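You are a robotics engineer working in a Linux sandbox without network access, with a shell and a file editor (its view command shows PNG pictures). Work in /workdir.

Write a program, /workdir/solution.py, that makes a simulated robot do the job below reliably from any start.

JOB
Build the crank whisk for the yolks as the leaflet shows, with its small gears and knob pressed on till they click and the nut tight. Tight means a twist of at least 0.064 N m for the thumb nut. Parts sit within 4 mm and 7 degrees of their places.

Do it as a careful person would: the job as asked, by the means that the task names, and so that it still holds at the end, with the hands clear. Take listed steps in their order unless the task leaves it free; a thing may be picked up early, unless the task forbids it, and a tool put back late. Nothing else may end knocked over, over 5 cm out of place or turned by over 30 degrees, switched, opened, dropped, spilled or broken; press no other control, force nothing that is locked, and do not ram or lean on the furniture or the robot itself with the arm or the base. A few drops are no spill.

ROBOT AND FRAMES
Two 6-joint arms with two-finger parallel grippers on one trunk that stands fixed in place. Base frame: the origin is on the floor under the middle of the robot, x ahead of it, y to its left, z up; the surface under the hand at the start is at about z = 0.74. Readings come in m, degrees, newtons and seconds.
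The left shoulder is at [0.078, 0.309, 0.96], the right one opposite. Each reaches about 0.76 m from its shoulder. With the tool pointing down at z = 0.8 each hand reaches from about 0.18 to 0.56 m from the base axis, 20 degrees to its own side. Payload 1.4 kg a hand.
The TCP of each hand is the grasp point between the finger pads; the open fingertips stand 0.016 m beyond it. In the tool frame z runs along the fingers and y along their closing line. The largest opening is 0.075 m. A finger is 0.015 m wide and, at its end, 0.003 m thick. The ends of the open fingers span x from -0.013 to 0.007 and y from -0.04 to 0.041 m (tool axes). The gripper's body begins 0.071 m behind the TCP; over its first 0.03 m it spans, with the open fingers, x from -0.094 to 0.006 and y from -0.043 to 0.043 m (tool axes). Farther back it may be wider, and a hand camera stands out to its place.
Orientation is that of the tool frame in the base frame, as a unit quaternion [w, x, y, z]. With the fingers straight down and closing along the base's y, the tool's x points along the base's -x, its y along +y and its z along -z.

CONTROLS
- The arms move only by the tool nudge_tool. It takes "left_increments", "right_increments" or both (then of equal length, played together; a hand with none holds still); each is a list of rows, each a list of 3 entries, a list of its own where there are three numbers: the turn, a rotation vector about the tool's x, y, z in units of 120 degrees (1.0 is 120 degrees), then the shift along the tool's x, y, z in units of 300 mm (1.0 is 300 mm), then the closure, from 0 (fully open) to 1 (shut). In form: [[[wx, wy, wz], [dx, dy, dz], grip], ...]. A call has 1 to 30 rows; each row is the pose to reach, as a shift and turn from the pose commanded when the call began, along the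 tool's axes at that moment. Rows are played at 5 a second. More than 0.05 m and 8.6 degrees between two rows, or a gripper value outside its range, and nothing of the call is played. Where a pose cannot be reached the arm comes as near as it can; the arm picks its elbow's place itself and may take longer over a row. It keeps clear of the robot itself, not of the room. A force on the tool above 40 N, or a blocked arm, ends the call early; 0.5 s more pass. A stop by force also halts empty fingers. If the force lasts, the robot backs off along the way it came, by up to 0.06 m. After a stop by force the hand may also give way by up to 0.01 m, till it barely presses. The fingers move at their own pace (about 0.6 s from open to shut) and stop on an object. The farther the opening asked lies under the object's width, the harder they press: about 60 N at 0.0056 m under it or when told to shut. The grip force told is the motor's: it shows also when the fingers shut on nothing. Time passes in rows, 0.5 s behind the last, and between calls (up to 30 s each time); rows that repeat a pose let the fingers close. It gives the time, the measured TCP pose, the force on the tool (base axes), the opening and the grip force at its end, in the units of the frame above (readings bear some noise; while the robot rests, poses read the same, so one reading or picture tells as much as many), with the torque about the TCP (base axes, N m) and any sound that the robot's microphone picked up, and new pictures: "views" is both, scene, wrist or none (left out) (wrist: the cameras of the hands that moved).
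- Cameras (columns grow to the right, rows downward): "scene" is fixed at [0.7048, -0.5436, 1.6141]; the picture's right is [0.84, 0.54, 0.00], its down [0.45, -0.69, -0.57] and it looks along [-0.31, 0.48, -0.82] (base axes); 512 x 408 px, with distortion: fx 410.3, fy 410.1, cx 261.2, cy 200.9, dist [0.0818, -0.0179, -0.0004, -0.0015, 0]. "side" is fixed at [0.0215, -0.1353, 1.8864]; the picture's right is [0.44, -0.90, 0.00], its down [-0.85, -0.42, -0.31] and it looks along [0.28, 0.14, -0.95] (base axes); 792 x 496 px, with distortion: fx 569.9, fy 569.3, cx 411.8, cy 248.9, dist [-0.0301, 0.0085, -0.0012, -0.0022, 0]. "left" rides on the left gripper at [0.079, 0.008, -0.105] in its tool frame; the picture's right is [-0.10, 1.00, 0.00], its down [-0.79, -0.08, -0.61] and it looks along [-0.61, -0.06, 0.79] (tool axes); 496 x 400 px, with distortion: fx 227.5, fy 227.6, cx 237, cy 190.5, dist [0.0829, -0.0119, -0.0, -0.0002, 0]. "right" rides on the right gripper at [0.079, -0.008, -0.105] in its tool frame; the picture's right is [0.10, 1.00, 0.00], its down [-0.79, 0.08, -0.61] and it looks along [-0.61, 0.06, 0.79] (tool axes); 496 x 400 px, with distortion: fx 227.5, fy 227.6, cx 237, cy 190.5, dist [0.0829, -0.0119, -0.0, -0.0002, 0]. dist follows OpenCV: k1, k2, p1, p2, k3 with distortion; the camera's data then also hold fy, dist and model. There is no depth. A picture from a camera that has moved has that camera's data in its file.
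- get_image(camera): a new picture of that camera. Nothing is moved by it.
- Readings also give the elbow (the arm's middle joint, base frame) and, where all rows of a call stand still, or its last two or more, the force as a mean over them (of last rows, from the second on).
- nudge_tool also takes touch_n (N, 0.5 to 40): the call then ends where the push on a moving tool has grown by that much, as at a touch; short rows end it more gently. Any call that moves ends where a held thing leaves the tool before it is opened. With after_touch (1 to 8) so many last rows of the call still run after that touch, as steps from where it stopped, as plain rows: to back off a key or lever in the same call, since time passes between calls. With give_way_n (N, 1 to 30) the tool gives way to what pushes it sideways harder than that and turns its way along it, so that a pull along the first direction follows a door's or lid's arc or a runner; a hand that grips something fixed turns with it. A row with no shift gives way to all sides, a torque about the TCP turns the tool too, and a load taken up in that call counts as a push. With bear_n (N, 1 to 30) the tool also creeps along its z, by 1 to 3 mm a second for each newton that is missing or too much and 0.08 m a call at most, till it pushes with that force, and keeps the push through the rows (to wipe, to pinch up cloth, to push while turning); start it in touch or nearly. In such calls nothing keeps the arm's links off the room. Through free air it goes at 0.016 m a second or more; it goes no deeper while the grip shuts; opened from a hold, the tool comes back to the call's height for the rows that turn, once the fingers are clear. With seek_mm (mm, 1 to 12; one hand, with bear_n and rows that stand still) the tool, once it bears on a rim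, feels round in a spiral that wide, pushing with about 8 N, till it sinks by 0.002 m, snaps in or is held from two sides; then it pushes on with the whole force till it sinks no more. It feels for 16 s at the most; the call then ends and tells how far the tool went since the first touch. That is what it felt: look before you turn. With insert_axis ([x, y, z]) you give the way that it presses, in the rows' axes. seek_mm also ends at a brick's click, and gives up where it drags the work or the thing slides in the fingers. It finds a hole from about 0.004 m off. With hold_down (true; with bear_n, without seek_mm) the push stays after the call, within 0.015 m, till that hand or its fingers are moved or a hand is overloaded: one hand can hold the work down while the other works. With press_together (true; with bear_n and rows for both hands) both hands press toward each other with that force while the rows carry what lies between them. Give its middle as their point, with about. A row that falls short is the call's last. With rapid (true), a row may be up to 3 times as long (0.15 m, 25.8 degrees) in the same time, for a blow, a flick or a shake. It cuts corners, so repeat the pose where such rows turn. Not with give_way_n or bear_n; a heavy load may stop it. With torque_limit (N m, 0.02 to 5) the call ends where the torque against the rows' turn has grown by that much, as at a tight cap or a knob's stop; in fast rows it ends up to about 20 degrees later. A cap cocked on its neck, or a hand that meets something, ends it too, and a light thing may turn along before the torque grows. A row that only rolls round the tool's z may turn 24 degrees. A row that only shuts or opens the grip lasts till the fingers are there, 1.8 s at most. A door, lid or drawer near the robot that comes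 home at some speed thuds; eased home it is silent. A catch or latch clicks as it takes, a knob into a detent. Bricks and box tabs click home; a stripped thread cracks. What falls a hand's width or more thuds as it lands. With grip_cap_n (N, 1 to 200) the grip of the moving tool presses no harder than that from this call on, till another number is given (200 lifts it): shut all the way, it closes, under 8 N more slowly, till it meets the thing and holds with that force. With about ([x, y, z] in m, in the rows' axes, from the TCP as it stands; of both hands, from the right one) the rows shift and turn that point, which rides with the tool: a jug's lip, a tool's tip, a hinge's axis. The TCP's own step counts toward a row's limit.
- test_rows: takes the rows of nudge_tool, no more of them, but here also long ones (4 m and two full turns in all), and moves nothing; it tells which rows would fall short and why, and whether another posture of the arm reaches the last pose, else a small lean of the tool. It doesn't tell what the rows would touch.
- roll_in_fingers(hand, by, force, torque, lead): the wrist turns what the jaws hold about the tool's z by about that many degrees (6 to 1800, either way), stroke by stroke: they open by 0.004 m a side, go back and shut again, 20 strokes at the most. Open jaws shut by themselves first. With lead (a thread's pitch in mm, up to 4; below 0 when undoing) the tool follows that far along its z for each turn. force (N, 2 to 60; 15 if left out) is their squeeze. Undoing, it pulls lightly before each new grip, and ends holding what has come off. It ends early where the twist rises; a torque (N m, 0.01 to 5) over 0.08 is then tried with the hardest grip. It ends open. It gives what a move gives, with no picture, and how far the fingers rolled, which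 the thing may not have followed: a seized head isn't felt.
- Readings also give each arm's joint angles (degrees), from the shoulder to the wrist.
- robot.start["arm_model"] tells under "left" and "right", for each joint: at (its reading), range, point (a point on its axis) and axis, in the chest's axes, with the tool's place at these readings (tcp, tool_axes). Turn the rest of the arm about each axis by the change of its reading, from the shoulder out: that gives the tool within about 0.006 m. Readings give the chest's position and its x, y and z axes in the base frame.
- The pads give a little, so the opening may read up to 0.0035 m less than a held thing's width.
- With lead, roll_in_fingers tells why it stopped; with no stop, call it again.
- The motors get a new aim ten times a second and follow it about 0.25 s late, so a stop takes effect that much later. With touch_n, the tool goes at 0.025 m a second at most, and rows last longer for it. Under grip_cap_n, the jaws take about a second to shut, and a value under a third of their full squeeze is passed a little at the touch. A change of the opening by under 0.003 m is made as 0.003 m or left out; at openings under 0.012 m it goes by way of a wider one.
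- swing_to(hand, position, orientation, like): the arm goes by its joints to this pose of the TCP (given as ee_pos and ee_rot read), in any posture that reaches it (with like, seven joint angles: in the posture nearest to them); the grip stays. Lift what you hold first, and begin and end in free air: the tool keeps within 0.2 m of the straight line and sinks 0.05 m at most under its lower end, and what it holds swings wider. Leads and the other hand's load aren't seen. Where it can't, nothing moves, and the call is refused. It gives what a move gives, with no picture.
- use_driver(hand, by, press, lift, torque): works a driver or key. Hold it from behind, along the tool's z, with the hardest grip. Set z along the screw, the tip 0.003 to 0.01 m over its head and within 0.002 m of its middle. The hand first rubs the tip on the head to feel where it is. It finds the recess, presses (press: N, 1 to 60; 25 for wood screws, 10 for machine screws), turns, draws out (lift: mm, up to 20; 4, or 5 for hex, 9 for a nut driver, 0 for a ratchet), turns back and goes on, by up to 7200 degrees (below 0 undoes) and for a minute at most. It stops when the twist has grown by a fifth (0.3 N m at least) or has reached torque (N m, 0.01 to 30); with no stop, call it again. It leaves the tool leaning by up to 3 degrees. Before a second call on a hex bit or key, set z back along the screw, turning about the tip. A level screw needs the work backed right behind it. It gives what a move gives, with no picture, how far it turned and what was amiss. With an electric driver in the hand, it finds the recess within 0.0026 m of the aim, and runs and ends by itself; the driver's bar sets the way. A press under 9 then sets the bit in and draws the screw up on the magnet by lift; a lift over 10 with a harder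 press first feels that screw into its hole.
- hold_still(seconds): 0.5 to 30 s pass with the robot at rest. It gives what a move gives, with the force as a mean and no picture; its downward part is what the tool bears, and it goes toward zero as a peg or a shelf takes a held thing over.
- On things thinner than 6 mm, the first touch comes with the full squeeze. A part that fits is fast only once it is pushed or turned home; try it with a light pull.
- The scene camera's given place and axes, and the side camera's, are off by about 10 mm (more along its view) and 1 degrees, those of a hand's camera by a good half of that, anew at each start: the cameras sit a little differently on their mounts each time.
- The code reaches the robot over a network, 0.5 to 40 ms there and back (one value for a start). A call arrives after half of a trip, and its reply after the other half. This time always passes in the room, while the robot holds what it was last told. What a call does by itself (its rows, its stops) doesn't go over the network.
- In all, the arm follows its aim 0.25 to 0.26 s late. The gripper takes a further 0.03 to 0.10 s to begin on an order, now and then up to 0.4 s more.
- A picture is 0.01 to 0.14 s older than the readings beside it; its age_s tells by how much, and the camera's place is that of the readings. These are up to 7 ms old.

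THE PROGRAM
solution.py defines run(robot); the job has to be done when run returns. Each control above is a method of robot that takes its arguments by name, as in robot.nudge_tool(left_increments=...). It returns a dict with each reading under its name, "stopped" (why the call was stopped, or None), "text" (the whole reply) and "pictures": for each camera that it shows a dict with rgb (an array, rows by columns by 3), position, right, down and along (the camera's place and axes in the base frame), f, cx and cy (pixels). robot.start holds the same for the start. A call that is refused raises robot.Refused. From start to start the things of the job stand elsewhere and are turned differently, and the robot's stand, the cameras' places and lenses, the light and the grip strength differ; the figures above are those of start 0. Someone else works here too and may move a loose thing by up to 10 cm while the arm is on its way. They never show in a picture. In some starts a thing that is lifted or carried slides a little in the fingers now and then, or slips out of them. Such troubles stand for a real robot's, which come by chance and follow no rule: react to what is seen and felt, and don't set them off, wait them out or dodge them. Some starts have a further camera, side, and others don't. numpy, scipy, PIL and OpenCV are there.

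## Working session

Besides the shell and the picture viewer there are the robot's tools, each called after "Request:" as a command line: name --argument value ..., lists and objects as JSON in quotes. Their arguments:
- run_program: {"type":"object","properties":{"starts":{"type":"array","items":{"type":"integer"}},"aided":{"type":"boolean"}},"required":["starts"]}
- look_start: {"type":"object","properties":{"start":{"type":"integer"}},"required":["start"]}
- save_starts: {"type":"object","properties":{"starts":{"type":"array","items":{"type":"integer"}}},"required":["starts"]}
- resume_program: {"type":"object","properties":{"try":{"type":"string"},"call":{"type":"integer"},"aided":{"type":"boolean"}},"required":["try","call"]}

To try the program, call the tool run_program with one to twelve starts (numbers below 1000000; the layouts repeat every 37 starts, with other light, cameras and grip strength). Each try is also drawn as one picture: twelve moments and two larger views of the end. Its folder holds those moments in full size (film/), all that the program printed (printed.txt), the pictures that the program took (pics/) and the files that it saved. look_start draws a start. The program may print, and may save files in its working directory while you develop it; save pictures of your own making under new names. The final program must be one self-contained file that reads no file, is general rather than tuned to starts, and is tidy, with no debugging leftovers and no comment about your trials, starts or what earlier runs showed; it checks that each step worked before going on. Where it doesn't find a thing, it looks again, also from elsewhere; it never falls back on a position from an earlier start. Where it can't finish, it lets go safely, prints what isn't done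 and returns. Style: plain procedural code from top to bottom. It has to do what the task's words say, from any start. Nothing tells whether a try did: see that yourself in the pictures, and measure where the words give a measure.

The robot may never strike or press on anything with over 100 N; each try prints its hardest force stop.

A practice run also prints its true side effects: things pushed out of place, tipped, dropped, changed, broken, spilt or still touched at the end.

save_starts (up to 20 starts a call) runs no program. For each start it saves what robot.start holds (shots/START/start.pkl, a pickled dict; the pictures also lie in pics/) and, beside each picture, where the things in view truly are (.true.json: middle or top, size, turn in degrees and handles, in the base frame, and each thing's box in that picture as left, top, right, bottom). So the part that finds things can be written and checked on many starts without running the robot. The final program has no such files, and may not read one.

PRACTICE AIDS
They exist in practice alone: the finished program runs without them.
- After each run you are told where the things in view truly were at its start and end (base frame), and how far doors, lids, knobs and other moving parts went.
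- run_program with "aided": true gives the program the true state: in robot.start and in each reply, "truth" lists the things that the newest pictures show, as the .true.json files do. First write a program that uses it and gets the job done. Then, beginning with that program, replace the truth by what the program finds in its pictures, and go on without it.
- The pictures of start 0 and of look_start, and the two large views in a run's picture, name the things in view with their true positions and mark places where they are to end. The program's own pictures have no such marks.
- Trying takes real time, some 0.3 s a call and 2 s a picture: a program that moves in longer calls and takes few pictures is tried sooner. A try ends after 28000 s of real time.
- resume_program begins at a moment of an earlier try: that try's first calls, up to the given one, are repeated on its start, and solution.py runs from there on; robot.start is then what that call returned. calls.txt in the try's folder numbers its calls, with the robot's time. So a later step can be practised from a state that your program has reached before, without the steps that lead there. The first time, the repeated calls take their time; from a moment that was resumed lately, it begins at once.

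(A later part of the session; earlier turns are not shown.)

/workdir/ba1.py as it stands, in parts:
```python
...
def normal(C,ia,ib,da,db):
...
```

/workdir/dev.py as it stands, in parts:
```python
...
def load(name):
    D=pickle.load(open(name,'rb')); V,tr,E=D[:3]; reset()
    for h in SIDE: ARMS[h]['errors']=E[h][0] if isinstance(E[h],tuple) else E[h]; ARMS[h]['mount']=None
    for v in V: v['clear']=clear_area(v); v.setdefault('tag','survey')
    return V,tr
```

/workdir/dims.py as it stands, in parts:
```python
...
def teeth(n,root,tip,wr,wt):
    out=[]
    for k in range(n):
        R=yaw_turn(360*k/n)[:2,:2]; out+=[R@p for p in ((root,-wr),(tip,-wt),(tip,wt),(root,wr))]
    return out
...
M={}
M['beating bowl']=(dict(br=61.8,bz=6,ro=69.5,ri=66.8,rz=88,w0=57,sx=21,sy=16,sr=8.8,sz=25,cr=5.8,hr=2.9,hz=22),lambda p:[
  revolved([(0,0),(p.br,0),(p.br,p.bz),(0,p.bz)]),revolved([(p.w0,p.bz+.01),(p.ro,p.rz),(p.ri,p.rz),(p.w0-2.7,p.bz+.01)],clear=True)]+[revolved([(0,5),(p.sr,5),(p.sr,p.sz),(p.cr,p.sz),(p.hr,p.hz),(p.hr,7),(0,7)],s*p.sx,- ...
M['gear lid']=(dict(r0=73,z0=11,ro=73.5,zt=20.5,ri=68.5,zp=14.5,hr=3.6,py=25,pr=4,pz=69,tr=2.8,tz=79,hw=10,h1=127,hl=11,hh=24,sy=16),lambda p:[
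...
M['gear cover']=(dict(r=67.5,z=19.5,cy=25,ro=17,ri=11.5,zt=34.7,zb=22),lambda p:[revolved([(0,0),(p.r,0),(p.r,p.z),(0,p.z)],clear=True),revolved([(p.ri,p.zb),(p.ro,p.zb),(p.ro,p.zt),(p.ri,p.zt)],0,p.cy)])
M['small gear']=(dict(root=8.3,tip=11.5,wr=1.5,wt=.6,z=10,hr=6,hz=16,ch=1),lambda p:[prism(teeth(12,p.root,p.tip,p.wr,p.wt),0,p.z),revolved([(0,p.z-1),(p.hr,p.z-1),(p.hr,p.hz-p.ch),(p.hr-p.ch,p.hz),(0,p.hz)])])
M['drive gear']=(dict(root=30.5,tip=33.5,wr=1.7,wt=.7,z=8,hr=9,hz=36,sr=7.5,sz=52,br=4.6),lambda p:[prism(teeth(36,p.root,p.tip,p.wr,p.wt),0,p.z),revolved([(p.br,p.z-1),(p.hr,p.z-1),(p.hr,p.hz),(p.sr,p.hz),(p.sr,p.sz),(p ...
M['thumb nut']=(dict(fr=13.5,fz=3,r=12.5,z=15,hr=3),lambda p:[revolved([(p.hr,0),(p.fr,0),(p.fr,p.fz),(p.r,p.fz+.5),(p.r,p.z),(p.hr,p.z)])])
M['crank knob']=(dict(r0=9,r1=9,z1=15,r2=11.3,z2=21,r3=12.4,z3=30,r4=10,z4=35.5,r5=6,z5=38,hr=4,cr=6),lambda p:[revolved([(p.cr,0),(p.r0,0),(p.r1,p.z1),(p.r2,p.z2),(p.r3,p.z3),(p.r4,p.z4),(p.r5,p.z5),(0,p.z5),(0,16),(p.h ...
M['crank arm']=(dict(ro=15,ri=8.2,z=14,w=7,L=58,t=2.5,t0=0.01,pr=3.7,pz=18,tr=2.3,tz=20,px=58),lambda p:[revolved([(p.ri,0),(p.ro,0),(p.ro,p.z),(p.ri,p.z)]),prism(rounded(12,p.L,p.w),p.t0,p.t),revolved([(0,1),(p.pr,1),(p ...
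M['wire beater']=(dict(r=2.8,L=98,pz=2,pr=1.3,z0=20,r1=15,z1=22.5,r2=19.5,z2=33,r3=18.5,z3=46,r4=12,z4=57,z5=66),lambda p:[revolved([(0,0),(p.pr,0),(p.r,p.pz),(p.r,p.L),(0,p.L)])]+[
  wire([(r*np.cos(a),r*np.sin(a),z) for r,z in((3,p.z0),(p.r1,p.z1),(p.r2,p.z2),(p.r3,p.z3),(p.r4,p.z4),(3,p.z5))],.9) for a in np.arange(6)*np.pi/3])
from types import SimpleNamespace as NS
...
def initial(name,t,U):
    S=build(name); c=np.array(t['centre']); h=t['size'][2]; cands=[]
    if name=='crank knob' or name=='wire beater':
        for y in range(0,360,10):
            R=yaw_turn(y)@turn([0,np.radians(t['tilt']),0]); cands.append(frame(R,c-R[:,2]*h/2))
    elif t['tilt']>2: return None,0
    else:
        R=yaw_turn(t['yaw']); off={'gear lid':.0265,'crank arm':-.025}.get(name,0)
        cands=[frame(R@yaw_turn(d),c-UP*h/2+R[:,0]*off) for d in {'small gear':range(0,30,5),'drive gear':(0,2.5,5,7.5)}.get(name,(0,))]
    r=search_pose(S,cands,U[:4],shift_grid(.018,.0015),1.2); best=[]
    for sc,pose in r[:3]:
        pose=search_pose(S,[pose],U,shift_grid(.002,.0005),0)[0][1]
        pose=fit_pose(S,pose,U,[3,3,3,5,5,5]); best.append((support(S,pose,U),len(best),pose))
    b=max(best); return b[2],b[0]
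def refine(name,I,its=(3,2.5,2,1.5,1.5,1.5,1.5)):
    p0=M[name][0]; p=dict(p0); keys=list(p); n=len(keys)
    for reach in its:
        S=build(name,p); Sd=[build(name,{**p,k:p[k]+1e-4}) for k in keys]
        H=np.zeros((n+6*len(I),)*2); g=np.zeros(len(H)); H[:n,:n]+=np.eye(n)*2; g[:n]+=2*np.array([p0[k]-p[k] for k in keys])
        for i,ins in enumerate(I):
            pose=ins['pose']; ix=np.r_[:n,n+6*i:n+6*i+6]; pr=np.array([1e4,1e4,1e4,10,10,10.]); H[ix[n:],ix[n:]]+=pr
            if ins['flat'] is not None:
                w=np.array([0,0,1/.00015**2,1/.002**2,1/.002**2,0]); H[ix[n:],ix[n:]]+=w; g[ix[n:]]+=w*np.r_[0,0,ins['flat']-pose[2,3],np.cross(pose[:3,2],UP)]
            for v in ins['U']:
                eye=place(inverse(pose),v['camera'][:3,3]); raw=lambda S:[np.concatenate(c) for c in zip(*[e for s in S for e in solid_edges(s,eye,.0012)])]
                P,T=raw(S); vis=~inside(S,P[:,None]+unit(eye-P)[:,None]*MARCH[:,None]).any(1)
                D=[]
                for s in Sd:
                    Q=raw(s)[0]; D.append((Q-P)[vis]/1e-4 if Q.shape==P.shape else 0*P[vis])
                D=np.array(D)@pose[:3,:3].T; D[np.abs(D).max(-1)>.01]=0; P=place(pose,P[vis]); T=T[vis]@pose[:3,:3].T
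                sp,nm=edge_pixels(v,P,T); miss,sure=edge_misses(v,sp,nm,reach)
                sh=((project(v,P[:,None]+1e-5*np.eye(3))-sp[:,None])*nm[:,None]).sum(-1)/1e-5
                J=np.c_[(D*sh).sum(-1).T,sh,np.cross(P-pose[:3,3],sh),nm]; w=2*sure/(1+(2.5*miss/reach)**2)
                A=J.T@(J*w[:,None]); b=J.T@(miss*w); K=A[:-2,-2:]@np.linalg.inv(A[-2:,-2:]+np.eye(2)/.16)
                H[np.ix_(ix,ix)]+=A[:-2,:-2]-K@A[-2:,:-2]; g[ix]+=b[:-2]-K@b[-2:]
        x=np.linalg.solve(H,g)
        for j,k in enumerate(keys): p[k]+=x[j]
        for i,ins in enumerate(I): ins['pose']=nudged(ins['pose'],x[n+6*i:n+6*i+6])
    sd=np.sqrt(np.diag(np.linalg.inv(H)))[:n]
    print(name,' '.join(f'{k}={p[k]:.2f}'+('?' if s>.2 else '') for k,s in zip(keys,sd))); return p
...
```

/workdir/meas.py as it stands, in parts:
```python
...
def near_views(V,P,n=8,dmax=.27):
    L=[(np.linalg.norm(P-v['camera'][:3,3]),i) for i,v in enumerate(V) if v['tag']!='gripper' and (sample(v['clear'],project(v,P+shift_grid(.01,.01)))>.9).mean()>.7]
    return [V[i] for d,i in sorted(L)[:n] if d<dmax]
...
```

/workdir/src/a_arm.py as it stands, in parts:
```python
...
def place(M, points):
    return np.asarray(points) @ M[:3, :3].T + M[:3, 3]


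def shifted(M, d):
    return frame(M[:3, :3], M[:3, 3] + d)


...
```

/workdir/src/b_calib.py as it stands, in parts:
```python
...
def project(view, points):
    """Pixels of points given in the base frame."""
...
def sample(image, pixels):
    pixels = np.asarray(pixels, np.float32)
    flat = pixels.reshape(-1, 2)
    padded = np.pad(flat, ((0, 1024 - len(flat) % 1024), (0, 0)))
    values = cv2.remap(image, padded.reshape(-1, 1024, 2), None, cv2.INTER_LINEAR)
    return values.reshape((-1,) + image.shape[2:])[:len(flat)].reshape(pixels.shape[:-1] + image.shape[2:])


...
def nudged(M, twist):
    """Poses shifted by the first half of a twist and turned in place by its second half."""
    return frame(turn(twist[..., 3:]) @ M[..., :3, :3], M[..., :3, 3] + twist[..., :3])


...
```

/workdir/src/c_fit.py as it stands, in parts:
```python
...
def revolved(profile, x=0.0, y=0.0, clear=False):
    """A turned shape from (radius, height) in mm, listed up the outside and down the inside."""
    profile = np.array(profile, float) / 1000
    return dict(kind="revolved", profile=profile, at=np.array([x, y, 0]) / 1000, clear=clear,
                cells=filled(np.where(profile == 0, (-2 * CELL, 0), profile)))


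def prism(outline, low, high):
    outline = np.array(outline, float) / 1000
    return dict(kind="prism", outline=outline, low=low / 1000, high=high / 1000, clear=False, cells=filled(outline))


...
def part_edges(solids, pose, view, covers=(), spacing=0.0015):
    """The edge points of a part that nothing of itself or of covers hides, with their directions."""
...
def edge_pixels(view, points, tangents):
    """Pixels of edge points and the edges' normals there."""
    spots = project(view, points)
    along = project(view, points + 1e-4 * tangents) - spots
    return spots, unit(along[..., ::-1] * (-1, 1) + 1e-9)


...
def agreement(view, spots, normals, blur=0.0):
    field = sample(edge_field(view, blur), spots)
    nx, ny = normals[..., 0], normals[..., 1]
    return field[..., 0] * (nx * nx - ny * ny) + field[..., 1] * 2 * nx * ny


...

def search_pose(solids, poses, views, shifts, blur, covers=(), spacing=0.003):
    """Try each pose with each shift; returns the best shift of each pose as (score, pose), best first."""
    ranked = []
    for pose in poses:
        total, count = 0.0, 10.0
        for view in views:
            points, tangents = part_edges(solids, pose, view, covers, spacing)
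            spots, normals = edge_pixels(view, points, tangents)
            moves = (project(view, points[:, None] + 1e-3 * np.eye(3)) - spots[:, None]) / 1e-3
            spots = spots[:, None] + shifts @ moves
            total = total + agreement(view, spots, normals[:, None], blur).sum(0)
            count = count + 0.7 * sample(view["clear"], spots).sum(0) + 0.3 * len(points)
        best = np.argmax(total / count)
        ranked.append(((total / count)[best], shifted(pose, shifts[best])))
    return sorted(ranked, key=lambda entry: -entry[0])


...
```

View /workdir/tmp/a.png

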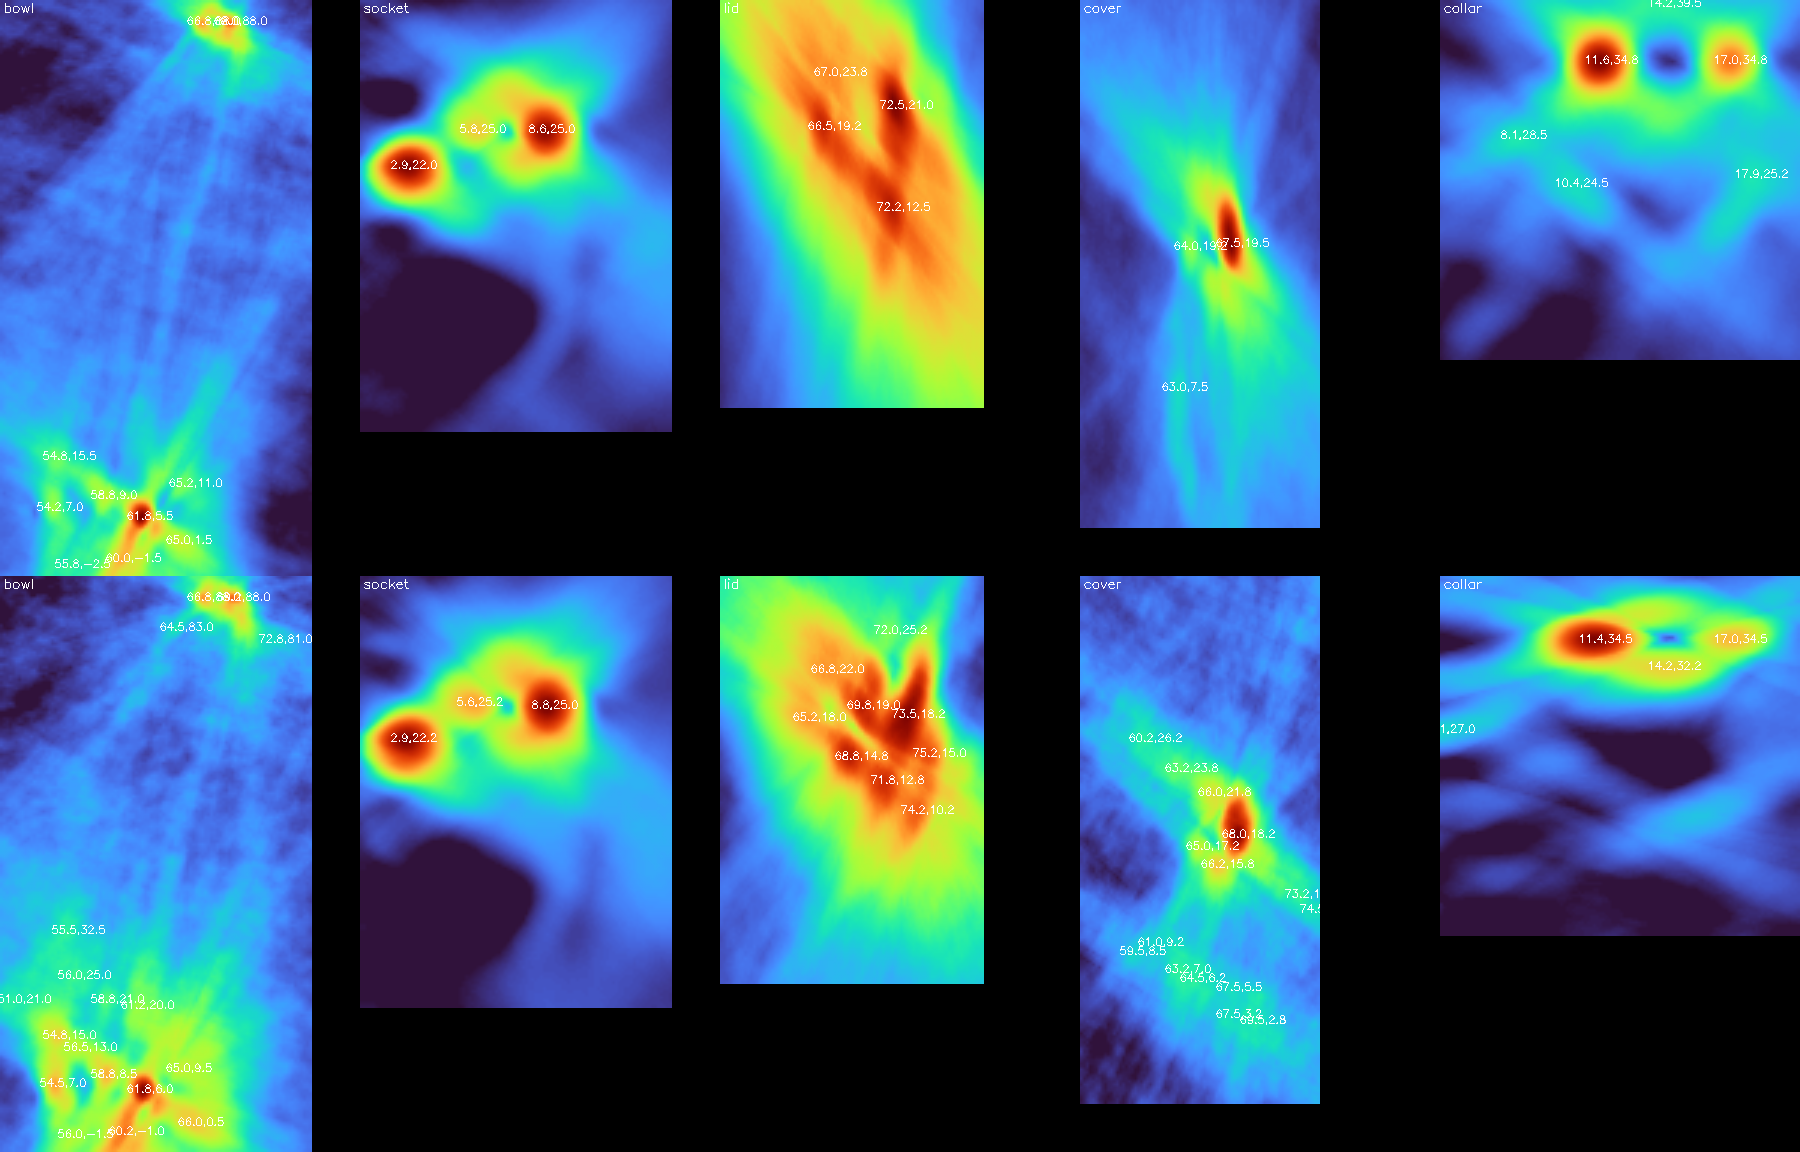

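```bash
cd /workdir && sed -i 's/1\/.00015\*\*2,1\/.002\*\*2,1\/.002\*\*2/1\/.00001**2,1\/.0005**2,1\/.0005**2/; s/\.25 if max(t\[.size.\])>.1 else .21/.27 if max(t["size"])>.06 else .22/; s/revolved(\[(0,0),(p.br,0),(p.br,p.bz)/revolved([(0,0),(p.b0,0),(p.br,p.bz)/; s/dict(br=61.8/dict(b0=61,br=61.8/; s/z=8,hr=9,hz=36,sr=7.5/z=10,hr=10,hz=36,sr=8/; s/sc>.25/sc>.15/; s/round(support(S,i\[.pose.\],i\[.U.\]),2)/round(float(support(S,i["pose"],i["U"])),2)/' dims.py && time python3 dims.py "beating bowl" "gear lid" "gear cover" "drive gear" "crank arm"
```

```text
beating bowl b0=61.51 br=62.41 bz=4.37 ro=69.70 ri=67.04 rz=87.07 w0=58.20 sx=21.04 sy=16.08 sr=8.58 sz=24.42 cr=5.85 hr=2.78 hz=21.15
   [(0.54, 0), (0.51, 0), (0.51, 0), (0.52, 0), (0.54, 0), (0.51, 0)]
gear lid r0=73.38 z0=8.90 ro=74.55 zt=20.83 ri=68.51 zp=15.35 hr=3.26 py=24.86 pr=4.79 pz=69.11 tr=2.29 tz=78.98 hw=10.71 h1=126.39 hl=12.29 hh=24.75 sy=15.96
   [(0.78, 0), (0.7, 0), (0.61, 0), (0.78, 0), (0.73, 0), (0.73, 0)]
gear cover r=67.50 z=19.36 cy=25.04 ro=17.03 ri=11.58 zt=34.96 zb=22.16
   [(0.65, 0), (0.66, 0), (0.63, 0), (0.64, 0), (0.65, 0)]
drive gear root=32.18 tip=33.97 wr=1.45? wt=0.28? z=9.23 hr=10.32 hz=36.60 sr=8.04 sz=52.18 br=5.14
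   [(0.41, 0), (0.26, 0)]
crank arm ro=15.05 ri=8.39 z=15.82 w=7.45 L=57.76 t=3.28 t0=3.25 pr=3.83 pz=17.27 tr=1.90 tz=19.86 px=58.14
   [(0.62, 0), (0.58, 0), (0.65, 0)]
real	0m21.229s
user	0m20.635s
sys	0m0.715s
```

View /workdir/tmp/a.png

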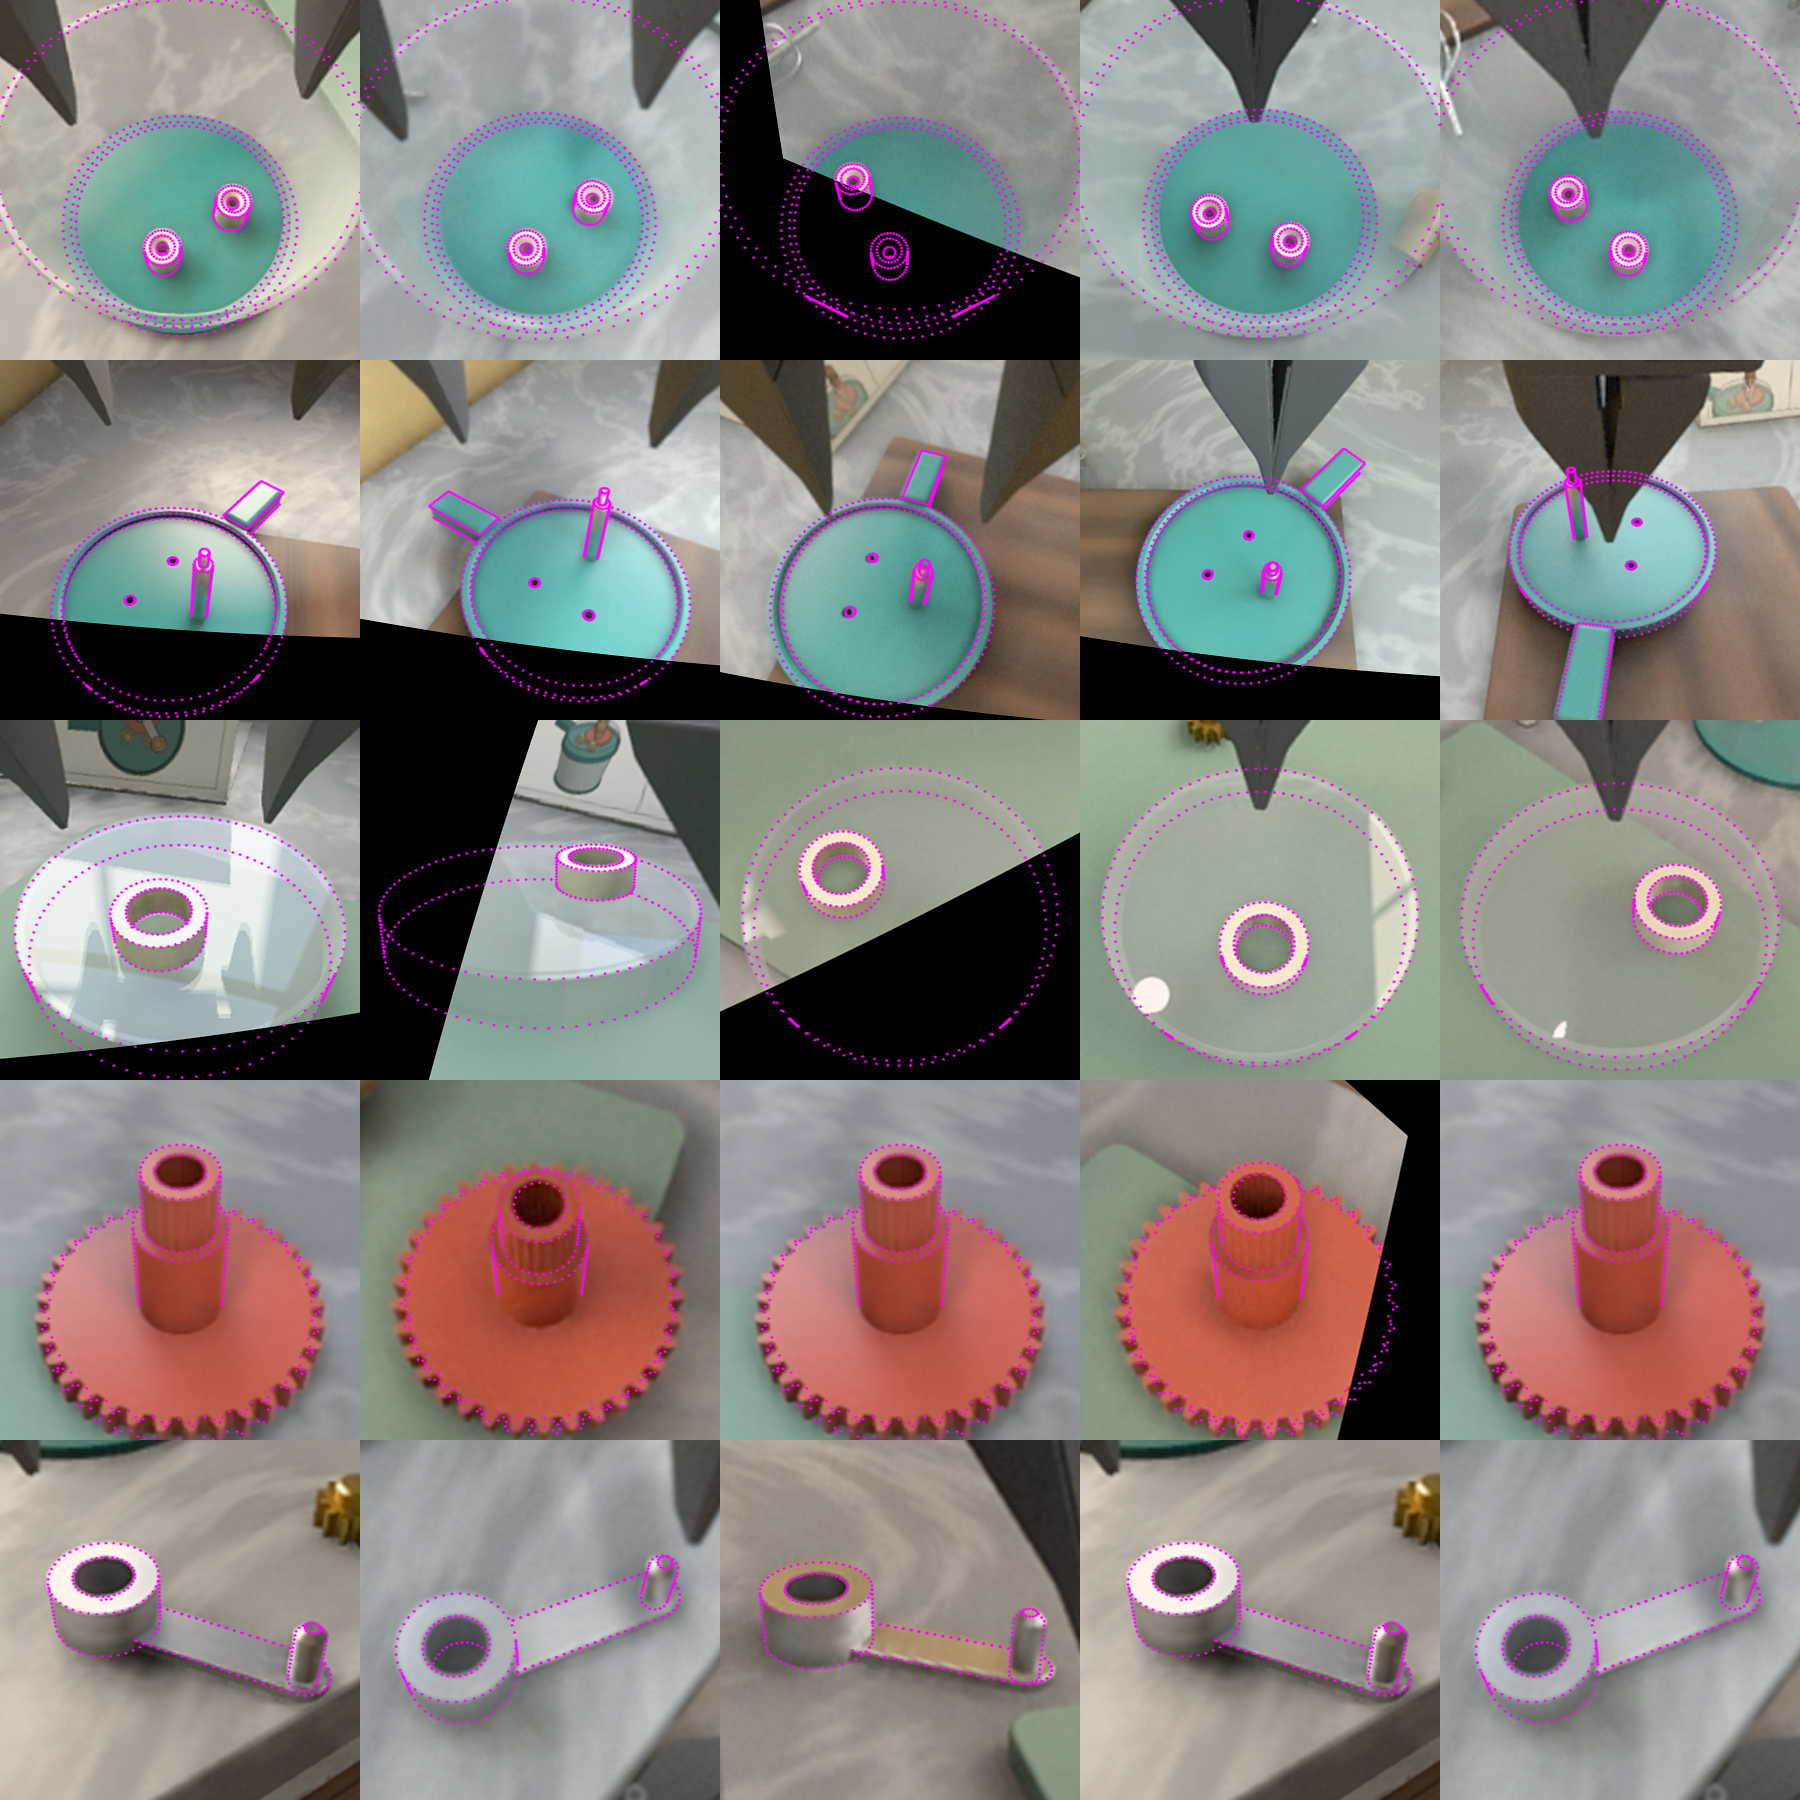

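```bash
cd /workdir && cat > t.py <<'E'
from dims import *
V,tr=load('tmp/cal35.pkl'); t=[t for t in tr if t['name']=='drive gear'][0]; U=near_views(V,np.array(t['centre']),6,.22); pose,sc=initial('drive gear',t,U)
a=np.arange(720)*np.pi/360
for v in U[:3]:
    c=sample(v['rgb'],project(v,place(pose,np.c_[.0325*np.cos(a),.0325*np.sin(a),a*0+.009]))).astype(float); F=abs(np.fft.rfft(c[:,0]-c[:,1])); print(20+np.argsort(-F[20:60])[:3])
E
python3 t.py; time python3 dims.py "small gear" "thumb nut" "crank knob" "wire beater"
```

```text
[33 32 36]
[33 32 31]
[33 32 35]
small gear root=7.11 tip=13.40 wr=2.55 wt=1.00 z=9.96 hr=6.38 hz=15.98 ch=-0.03
   [(0.37, 0), (0.48, 0), (0.41, 0), (0.41, 0), (0.35, 0), (0.41, 0)]
thumb nut fr=13.57 fz=0.58 r=12.28 z=14.68 hr=3.06
   [(0.71, 0), (0.73, 0)]
crank knob r0=9.00? r1=9.00? z1=15.00? r2=12.24 z2=22.15? r3=12.32 z3=31.86? r4=10.58? z4=34.79? r5=6.68 z5=38.13 hr=4.39 cr=6.87
   [(0.68, 82), (0.67, 83), (0.67, 83)]
wire beater r=2.67 L=97.52 pz=2.35 pr=0.29 z0=20.73 r1=14.63 z1=22.67 r2=19.15 z2=32.17? r3=18.77 z3=45.89? r4=12.01? z4=56.91? z5=66.15
   [(0.35, 93), (0.4, 94), (0.53, 103)]
real	0m10.574s
user	0m9.947s
sys	0m0.562s
```

View /workdir/tmp/a.png

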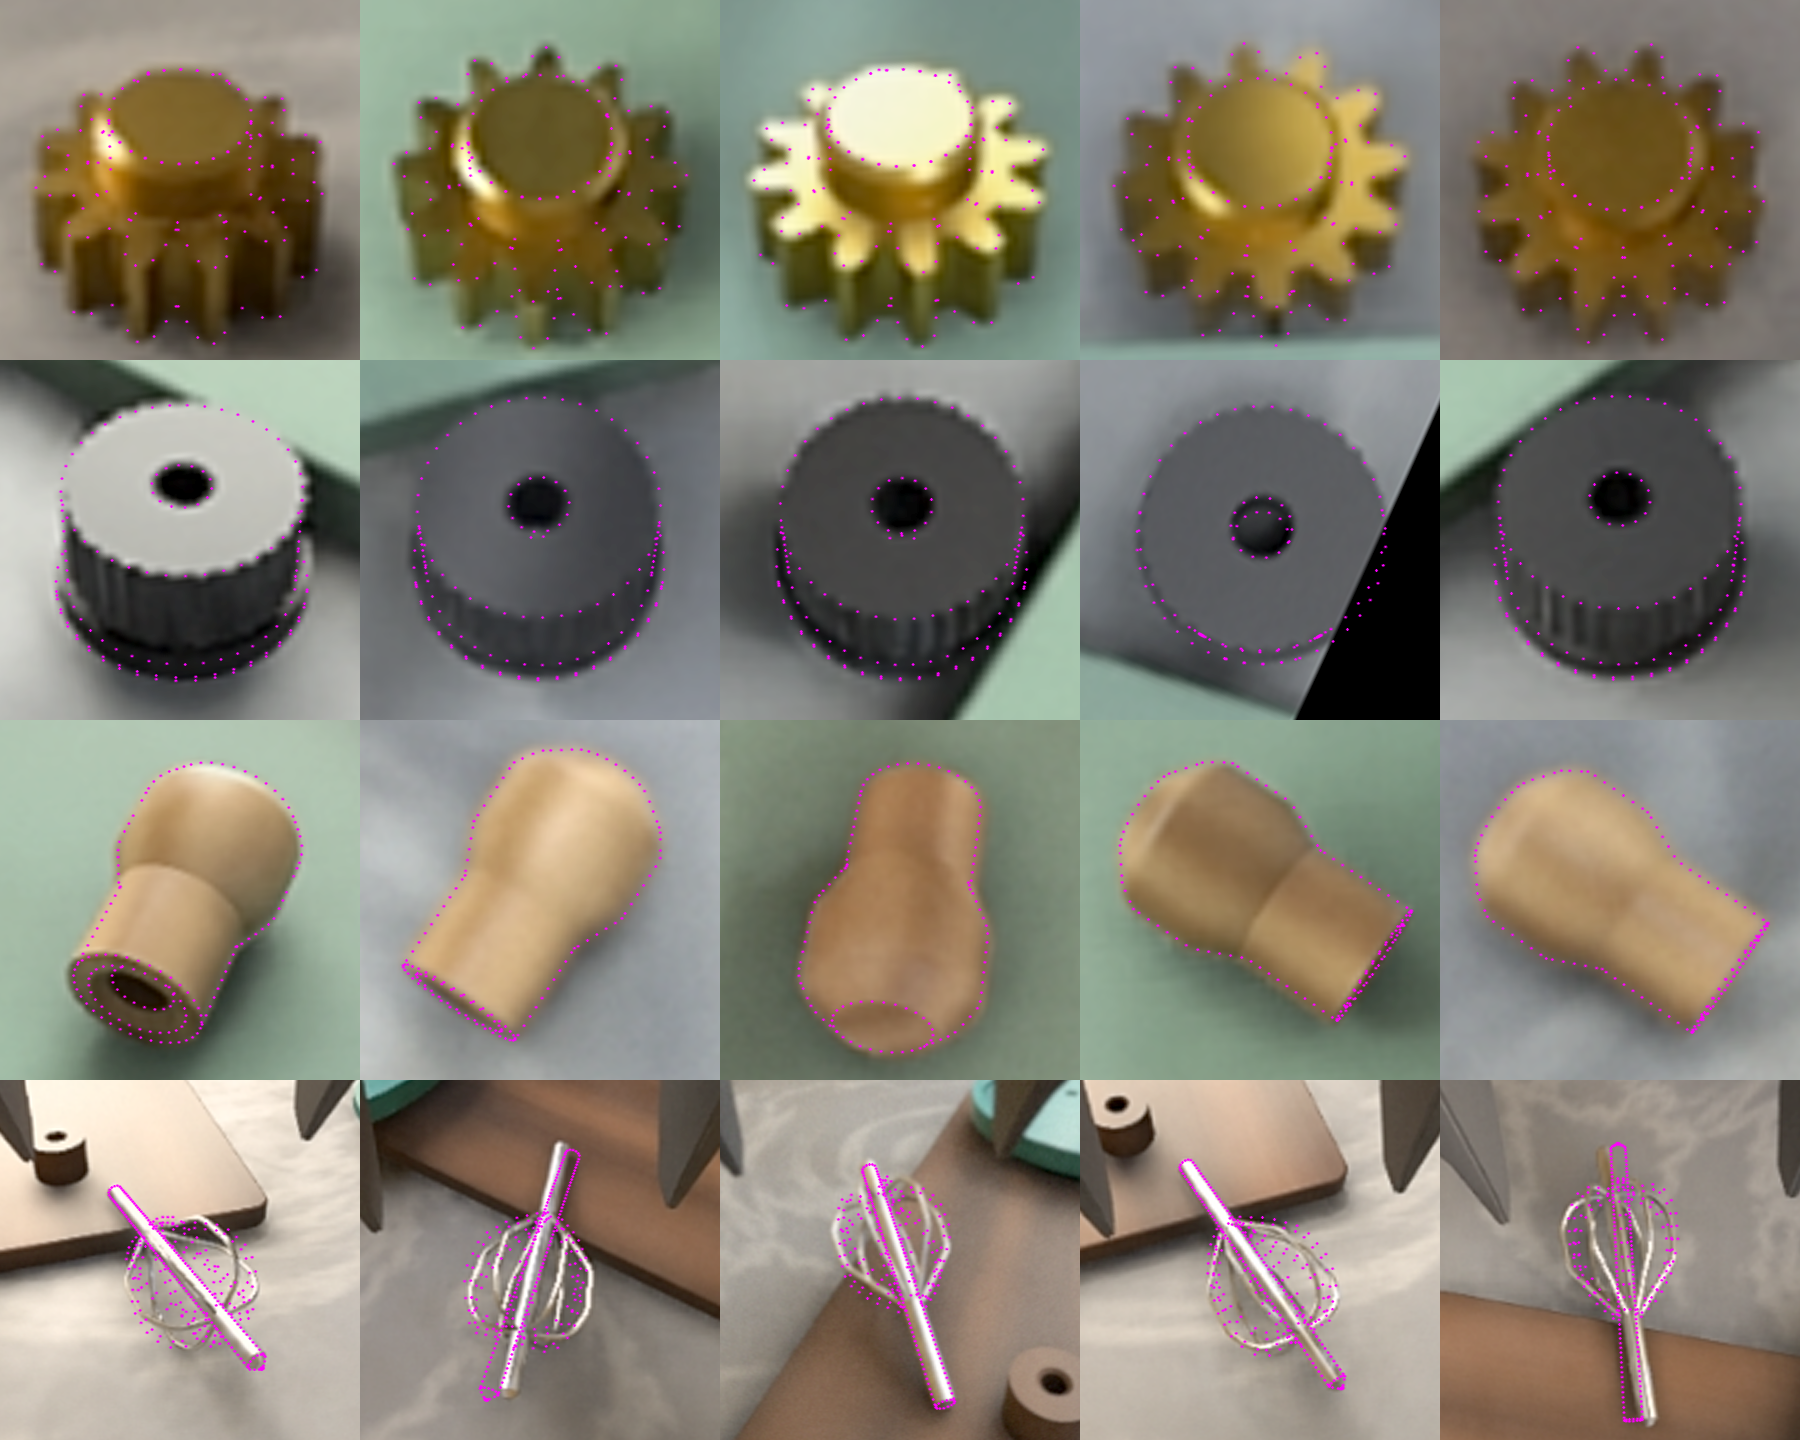

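```bash
cd /workdir && python3 - <<'E'
s=open('src/c_fit.py').read()
i=s.index('def search_pose(')
s=s[:i]+'''def twist_scores(solids, pose, views, covers=(), spacing=0.003):
    """A function that tells for many small twists of a pose how well the pictures show the part there."""
    seen = []
    for view in views:
        points, tangents = part_edges(solids, pose, view, covers, spacing)
        spots, normals = edge_pixels(view, points, tangents)
        shift = (project(view, points[:, None] + 1e-3 * np.eye(3)) - spots[:, None]) / 1e-3
        moves = np.concatenate([shift, np.cross((points - pose[:3, 3])[..., None], shift, axis=1)], 1)
        seen.append((view, spots[:, None], normals[:, None], moves))

    def scores(twists, blur):
        total, count = 0.0, 10.0
        for view, spots, normals, moves in seen:
            spots = spots + twists @ moves
            total = total + agreement(view, spots, normals, blur).sum(0)
            count = count + 0.7 * sample(view["clear"], spots).sum(0) + 0.3 * len(spots)
        return total / count

    return scores


def search_pose(solids, poses, views, shifts, blur, covers=()):
    """Try each pose with each shift; returns the best shift of each pose as (score, pose), best first."""
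    ranked = []
    for pose in poses:
        scores = twist_scores(solids, pose, views, covers)(np.c_[shifts, 0 * shifts], blur)
        ranked.append((scores.max(), shifted(pose, shifts[scores.argmax()])))
    return sorted(ranked, key=lambda entry: -entry[0])


def hunt_pose(solids, pose, views, spread, covers=(), pivot=None):
    """Narrow a cloud of poses down to the one that the pictures show best."""
    random = np.random.default_rng(0)
    lever = np.zeros(3) if pivot is None else pose[:3, 3] - pivot
    scale = np.array(spread) * np.r_[[1e-3] * 3, [np.pi / 180] * 3]
    scores = twist_scores(solids, pose, views, covers, 0.002)
    cloud = random.normal(size=(900, 6))
    for blur, keep, step in ((2.0, 60, 0.4), (1.0, 40, 0.25), (1.0, 30, 0.15), (0.0, 20, 0.1), (0.0, 10, 0.05),
                             (0.0, 1, 0)):
        twists = cloud * scale
        twists[:, :3] += np.cross(twists[:, 3:], lever)
        best = np.argsort(0.002 * (cloud ** 2).sum(1) - scores(twists, blur))[:keep]
        cloud = np.r_[cloud[best], cloud[random.choice(best, 300)] + step * random.normal(size=(300, 6))]
    return nudged(pose, twists[best[0]])


def shift_grid(reach, step, heights=(0.0,)):
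    axis = np.arange(-round(reach / step), round(reach / step) + 1) * step
    return np.array([(x, y, z) for x in axis for y in axis for z in heights if np.hypot(x, y) <= reach + step / 2])
'''
open('src/c_fit.py','w').write(s)
s=open('dims.py').read()
s=s.replace("pose=search_pose(S,[pose],U,shift_grid(.002,.0005),0)[0][1]","pose=hunt_pose(S,pose,U,[2,2,1,3,3,5],pivot=pose[:3,3]+pose[:3,2]*h/2)")
s=s.replace("np.arange(6)*np.pi/3]","(np.arange(6)+.5)*np.pi/3]").replace("teeth(36","teeth(33").replace("root=30.5,tip=33.5,wr=1.7,wt=.7","root=31,tip=35,wr=2,wt=.8").replace("root=8.3,tip=11.5,wr=1.5,wt=.6,z=10,hr=6,hz=16,ch=1","root=9,tip=13.4,wr=2,wt=.8,z=10,hr=7.3,hz=16,ch=1")
s=s.replace("prism(teeth(12,p.root,p.tip,p.wr,p.wt),0,p.z),revolved([(0,p.z-1),(p.hr,p.z-1),(p.hr,p.hz-p.ch),(p.hr-p.ch,p.hz)","prism(teeth(12,p.root,p.tip,p.wr,p.wt),0,p.z),revolved([(0,p.z-.01),(p.hr,p.z-.01),(p.hr,p.hz-1),(p.hr-p.ch,p.hz)")
s=s.replace("(p.br,p.z-1),(p.hr,p.z-1)","(p.br,p.z-.01),(p.hr,p.z-.01)").replace("(p.r0,0),(p.r1,p.z1)","(p.r0,0),(p.r1+.001,p.z1)").replace("r0=9,r1=9,","r0=8.8,r1=9.1,")
s=s.replace("U=near_views(V,np.array(t['centre']),6,.27","U=near_views(V,np.array(t['centre']),6,.28").replace("else .22","else .24")
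open('dims.py','w').write(s)
E
time python3 dims.py "small gear" "drive gear" "crank knob" "wire beater"
```

```text
small gear root=10.14 tip=13.41 wr=1.83 wt=0.96 z=9.93 hr=7.51 hz=15.98 ch=1.11
   [(0.49, 0), (0.6, 0), (0.55, 0), (0.54, 0), (0.48, 0), (0.55, 0)]
drive gear root=32.10 tip=35.16 wr=2.01 wt=0.79 z=8.41 hr=10.25 hz=36.48 sr=8.02 sz=52.12 br=5.11
   [(0.54, 0), (0.36, 0)]
crank knob r0=9.40 r1=9.55 z1=15.32? r2=12.32 z2=22.04? r3=12.36 z3=31.69? r4=11.04 z4=34.43? r5=6.68 z5=38.13 hr=4.32 cr=6.08
   [(0.73, 82), (0.68, 81), (0.68, 82)]
wire beater r=2.66 L=97.55 pz=2.13 pr=1.14 z0=19.66 r1=14.68 z1=22.44 r2=19.12 z2=32.13? r3=18.19 z3=45.98 r4=10.65? z4=56.04? z5=65.33
   [(0.51, 93), (0.56, 96), (0.43, 105), (0.64, 104), (0.41, 103)]
real	0m13.929s
user	0m13.482s
sys	0m0.934s
```

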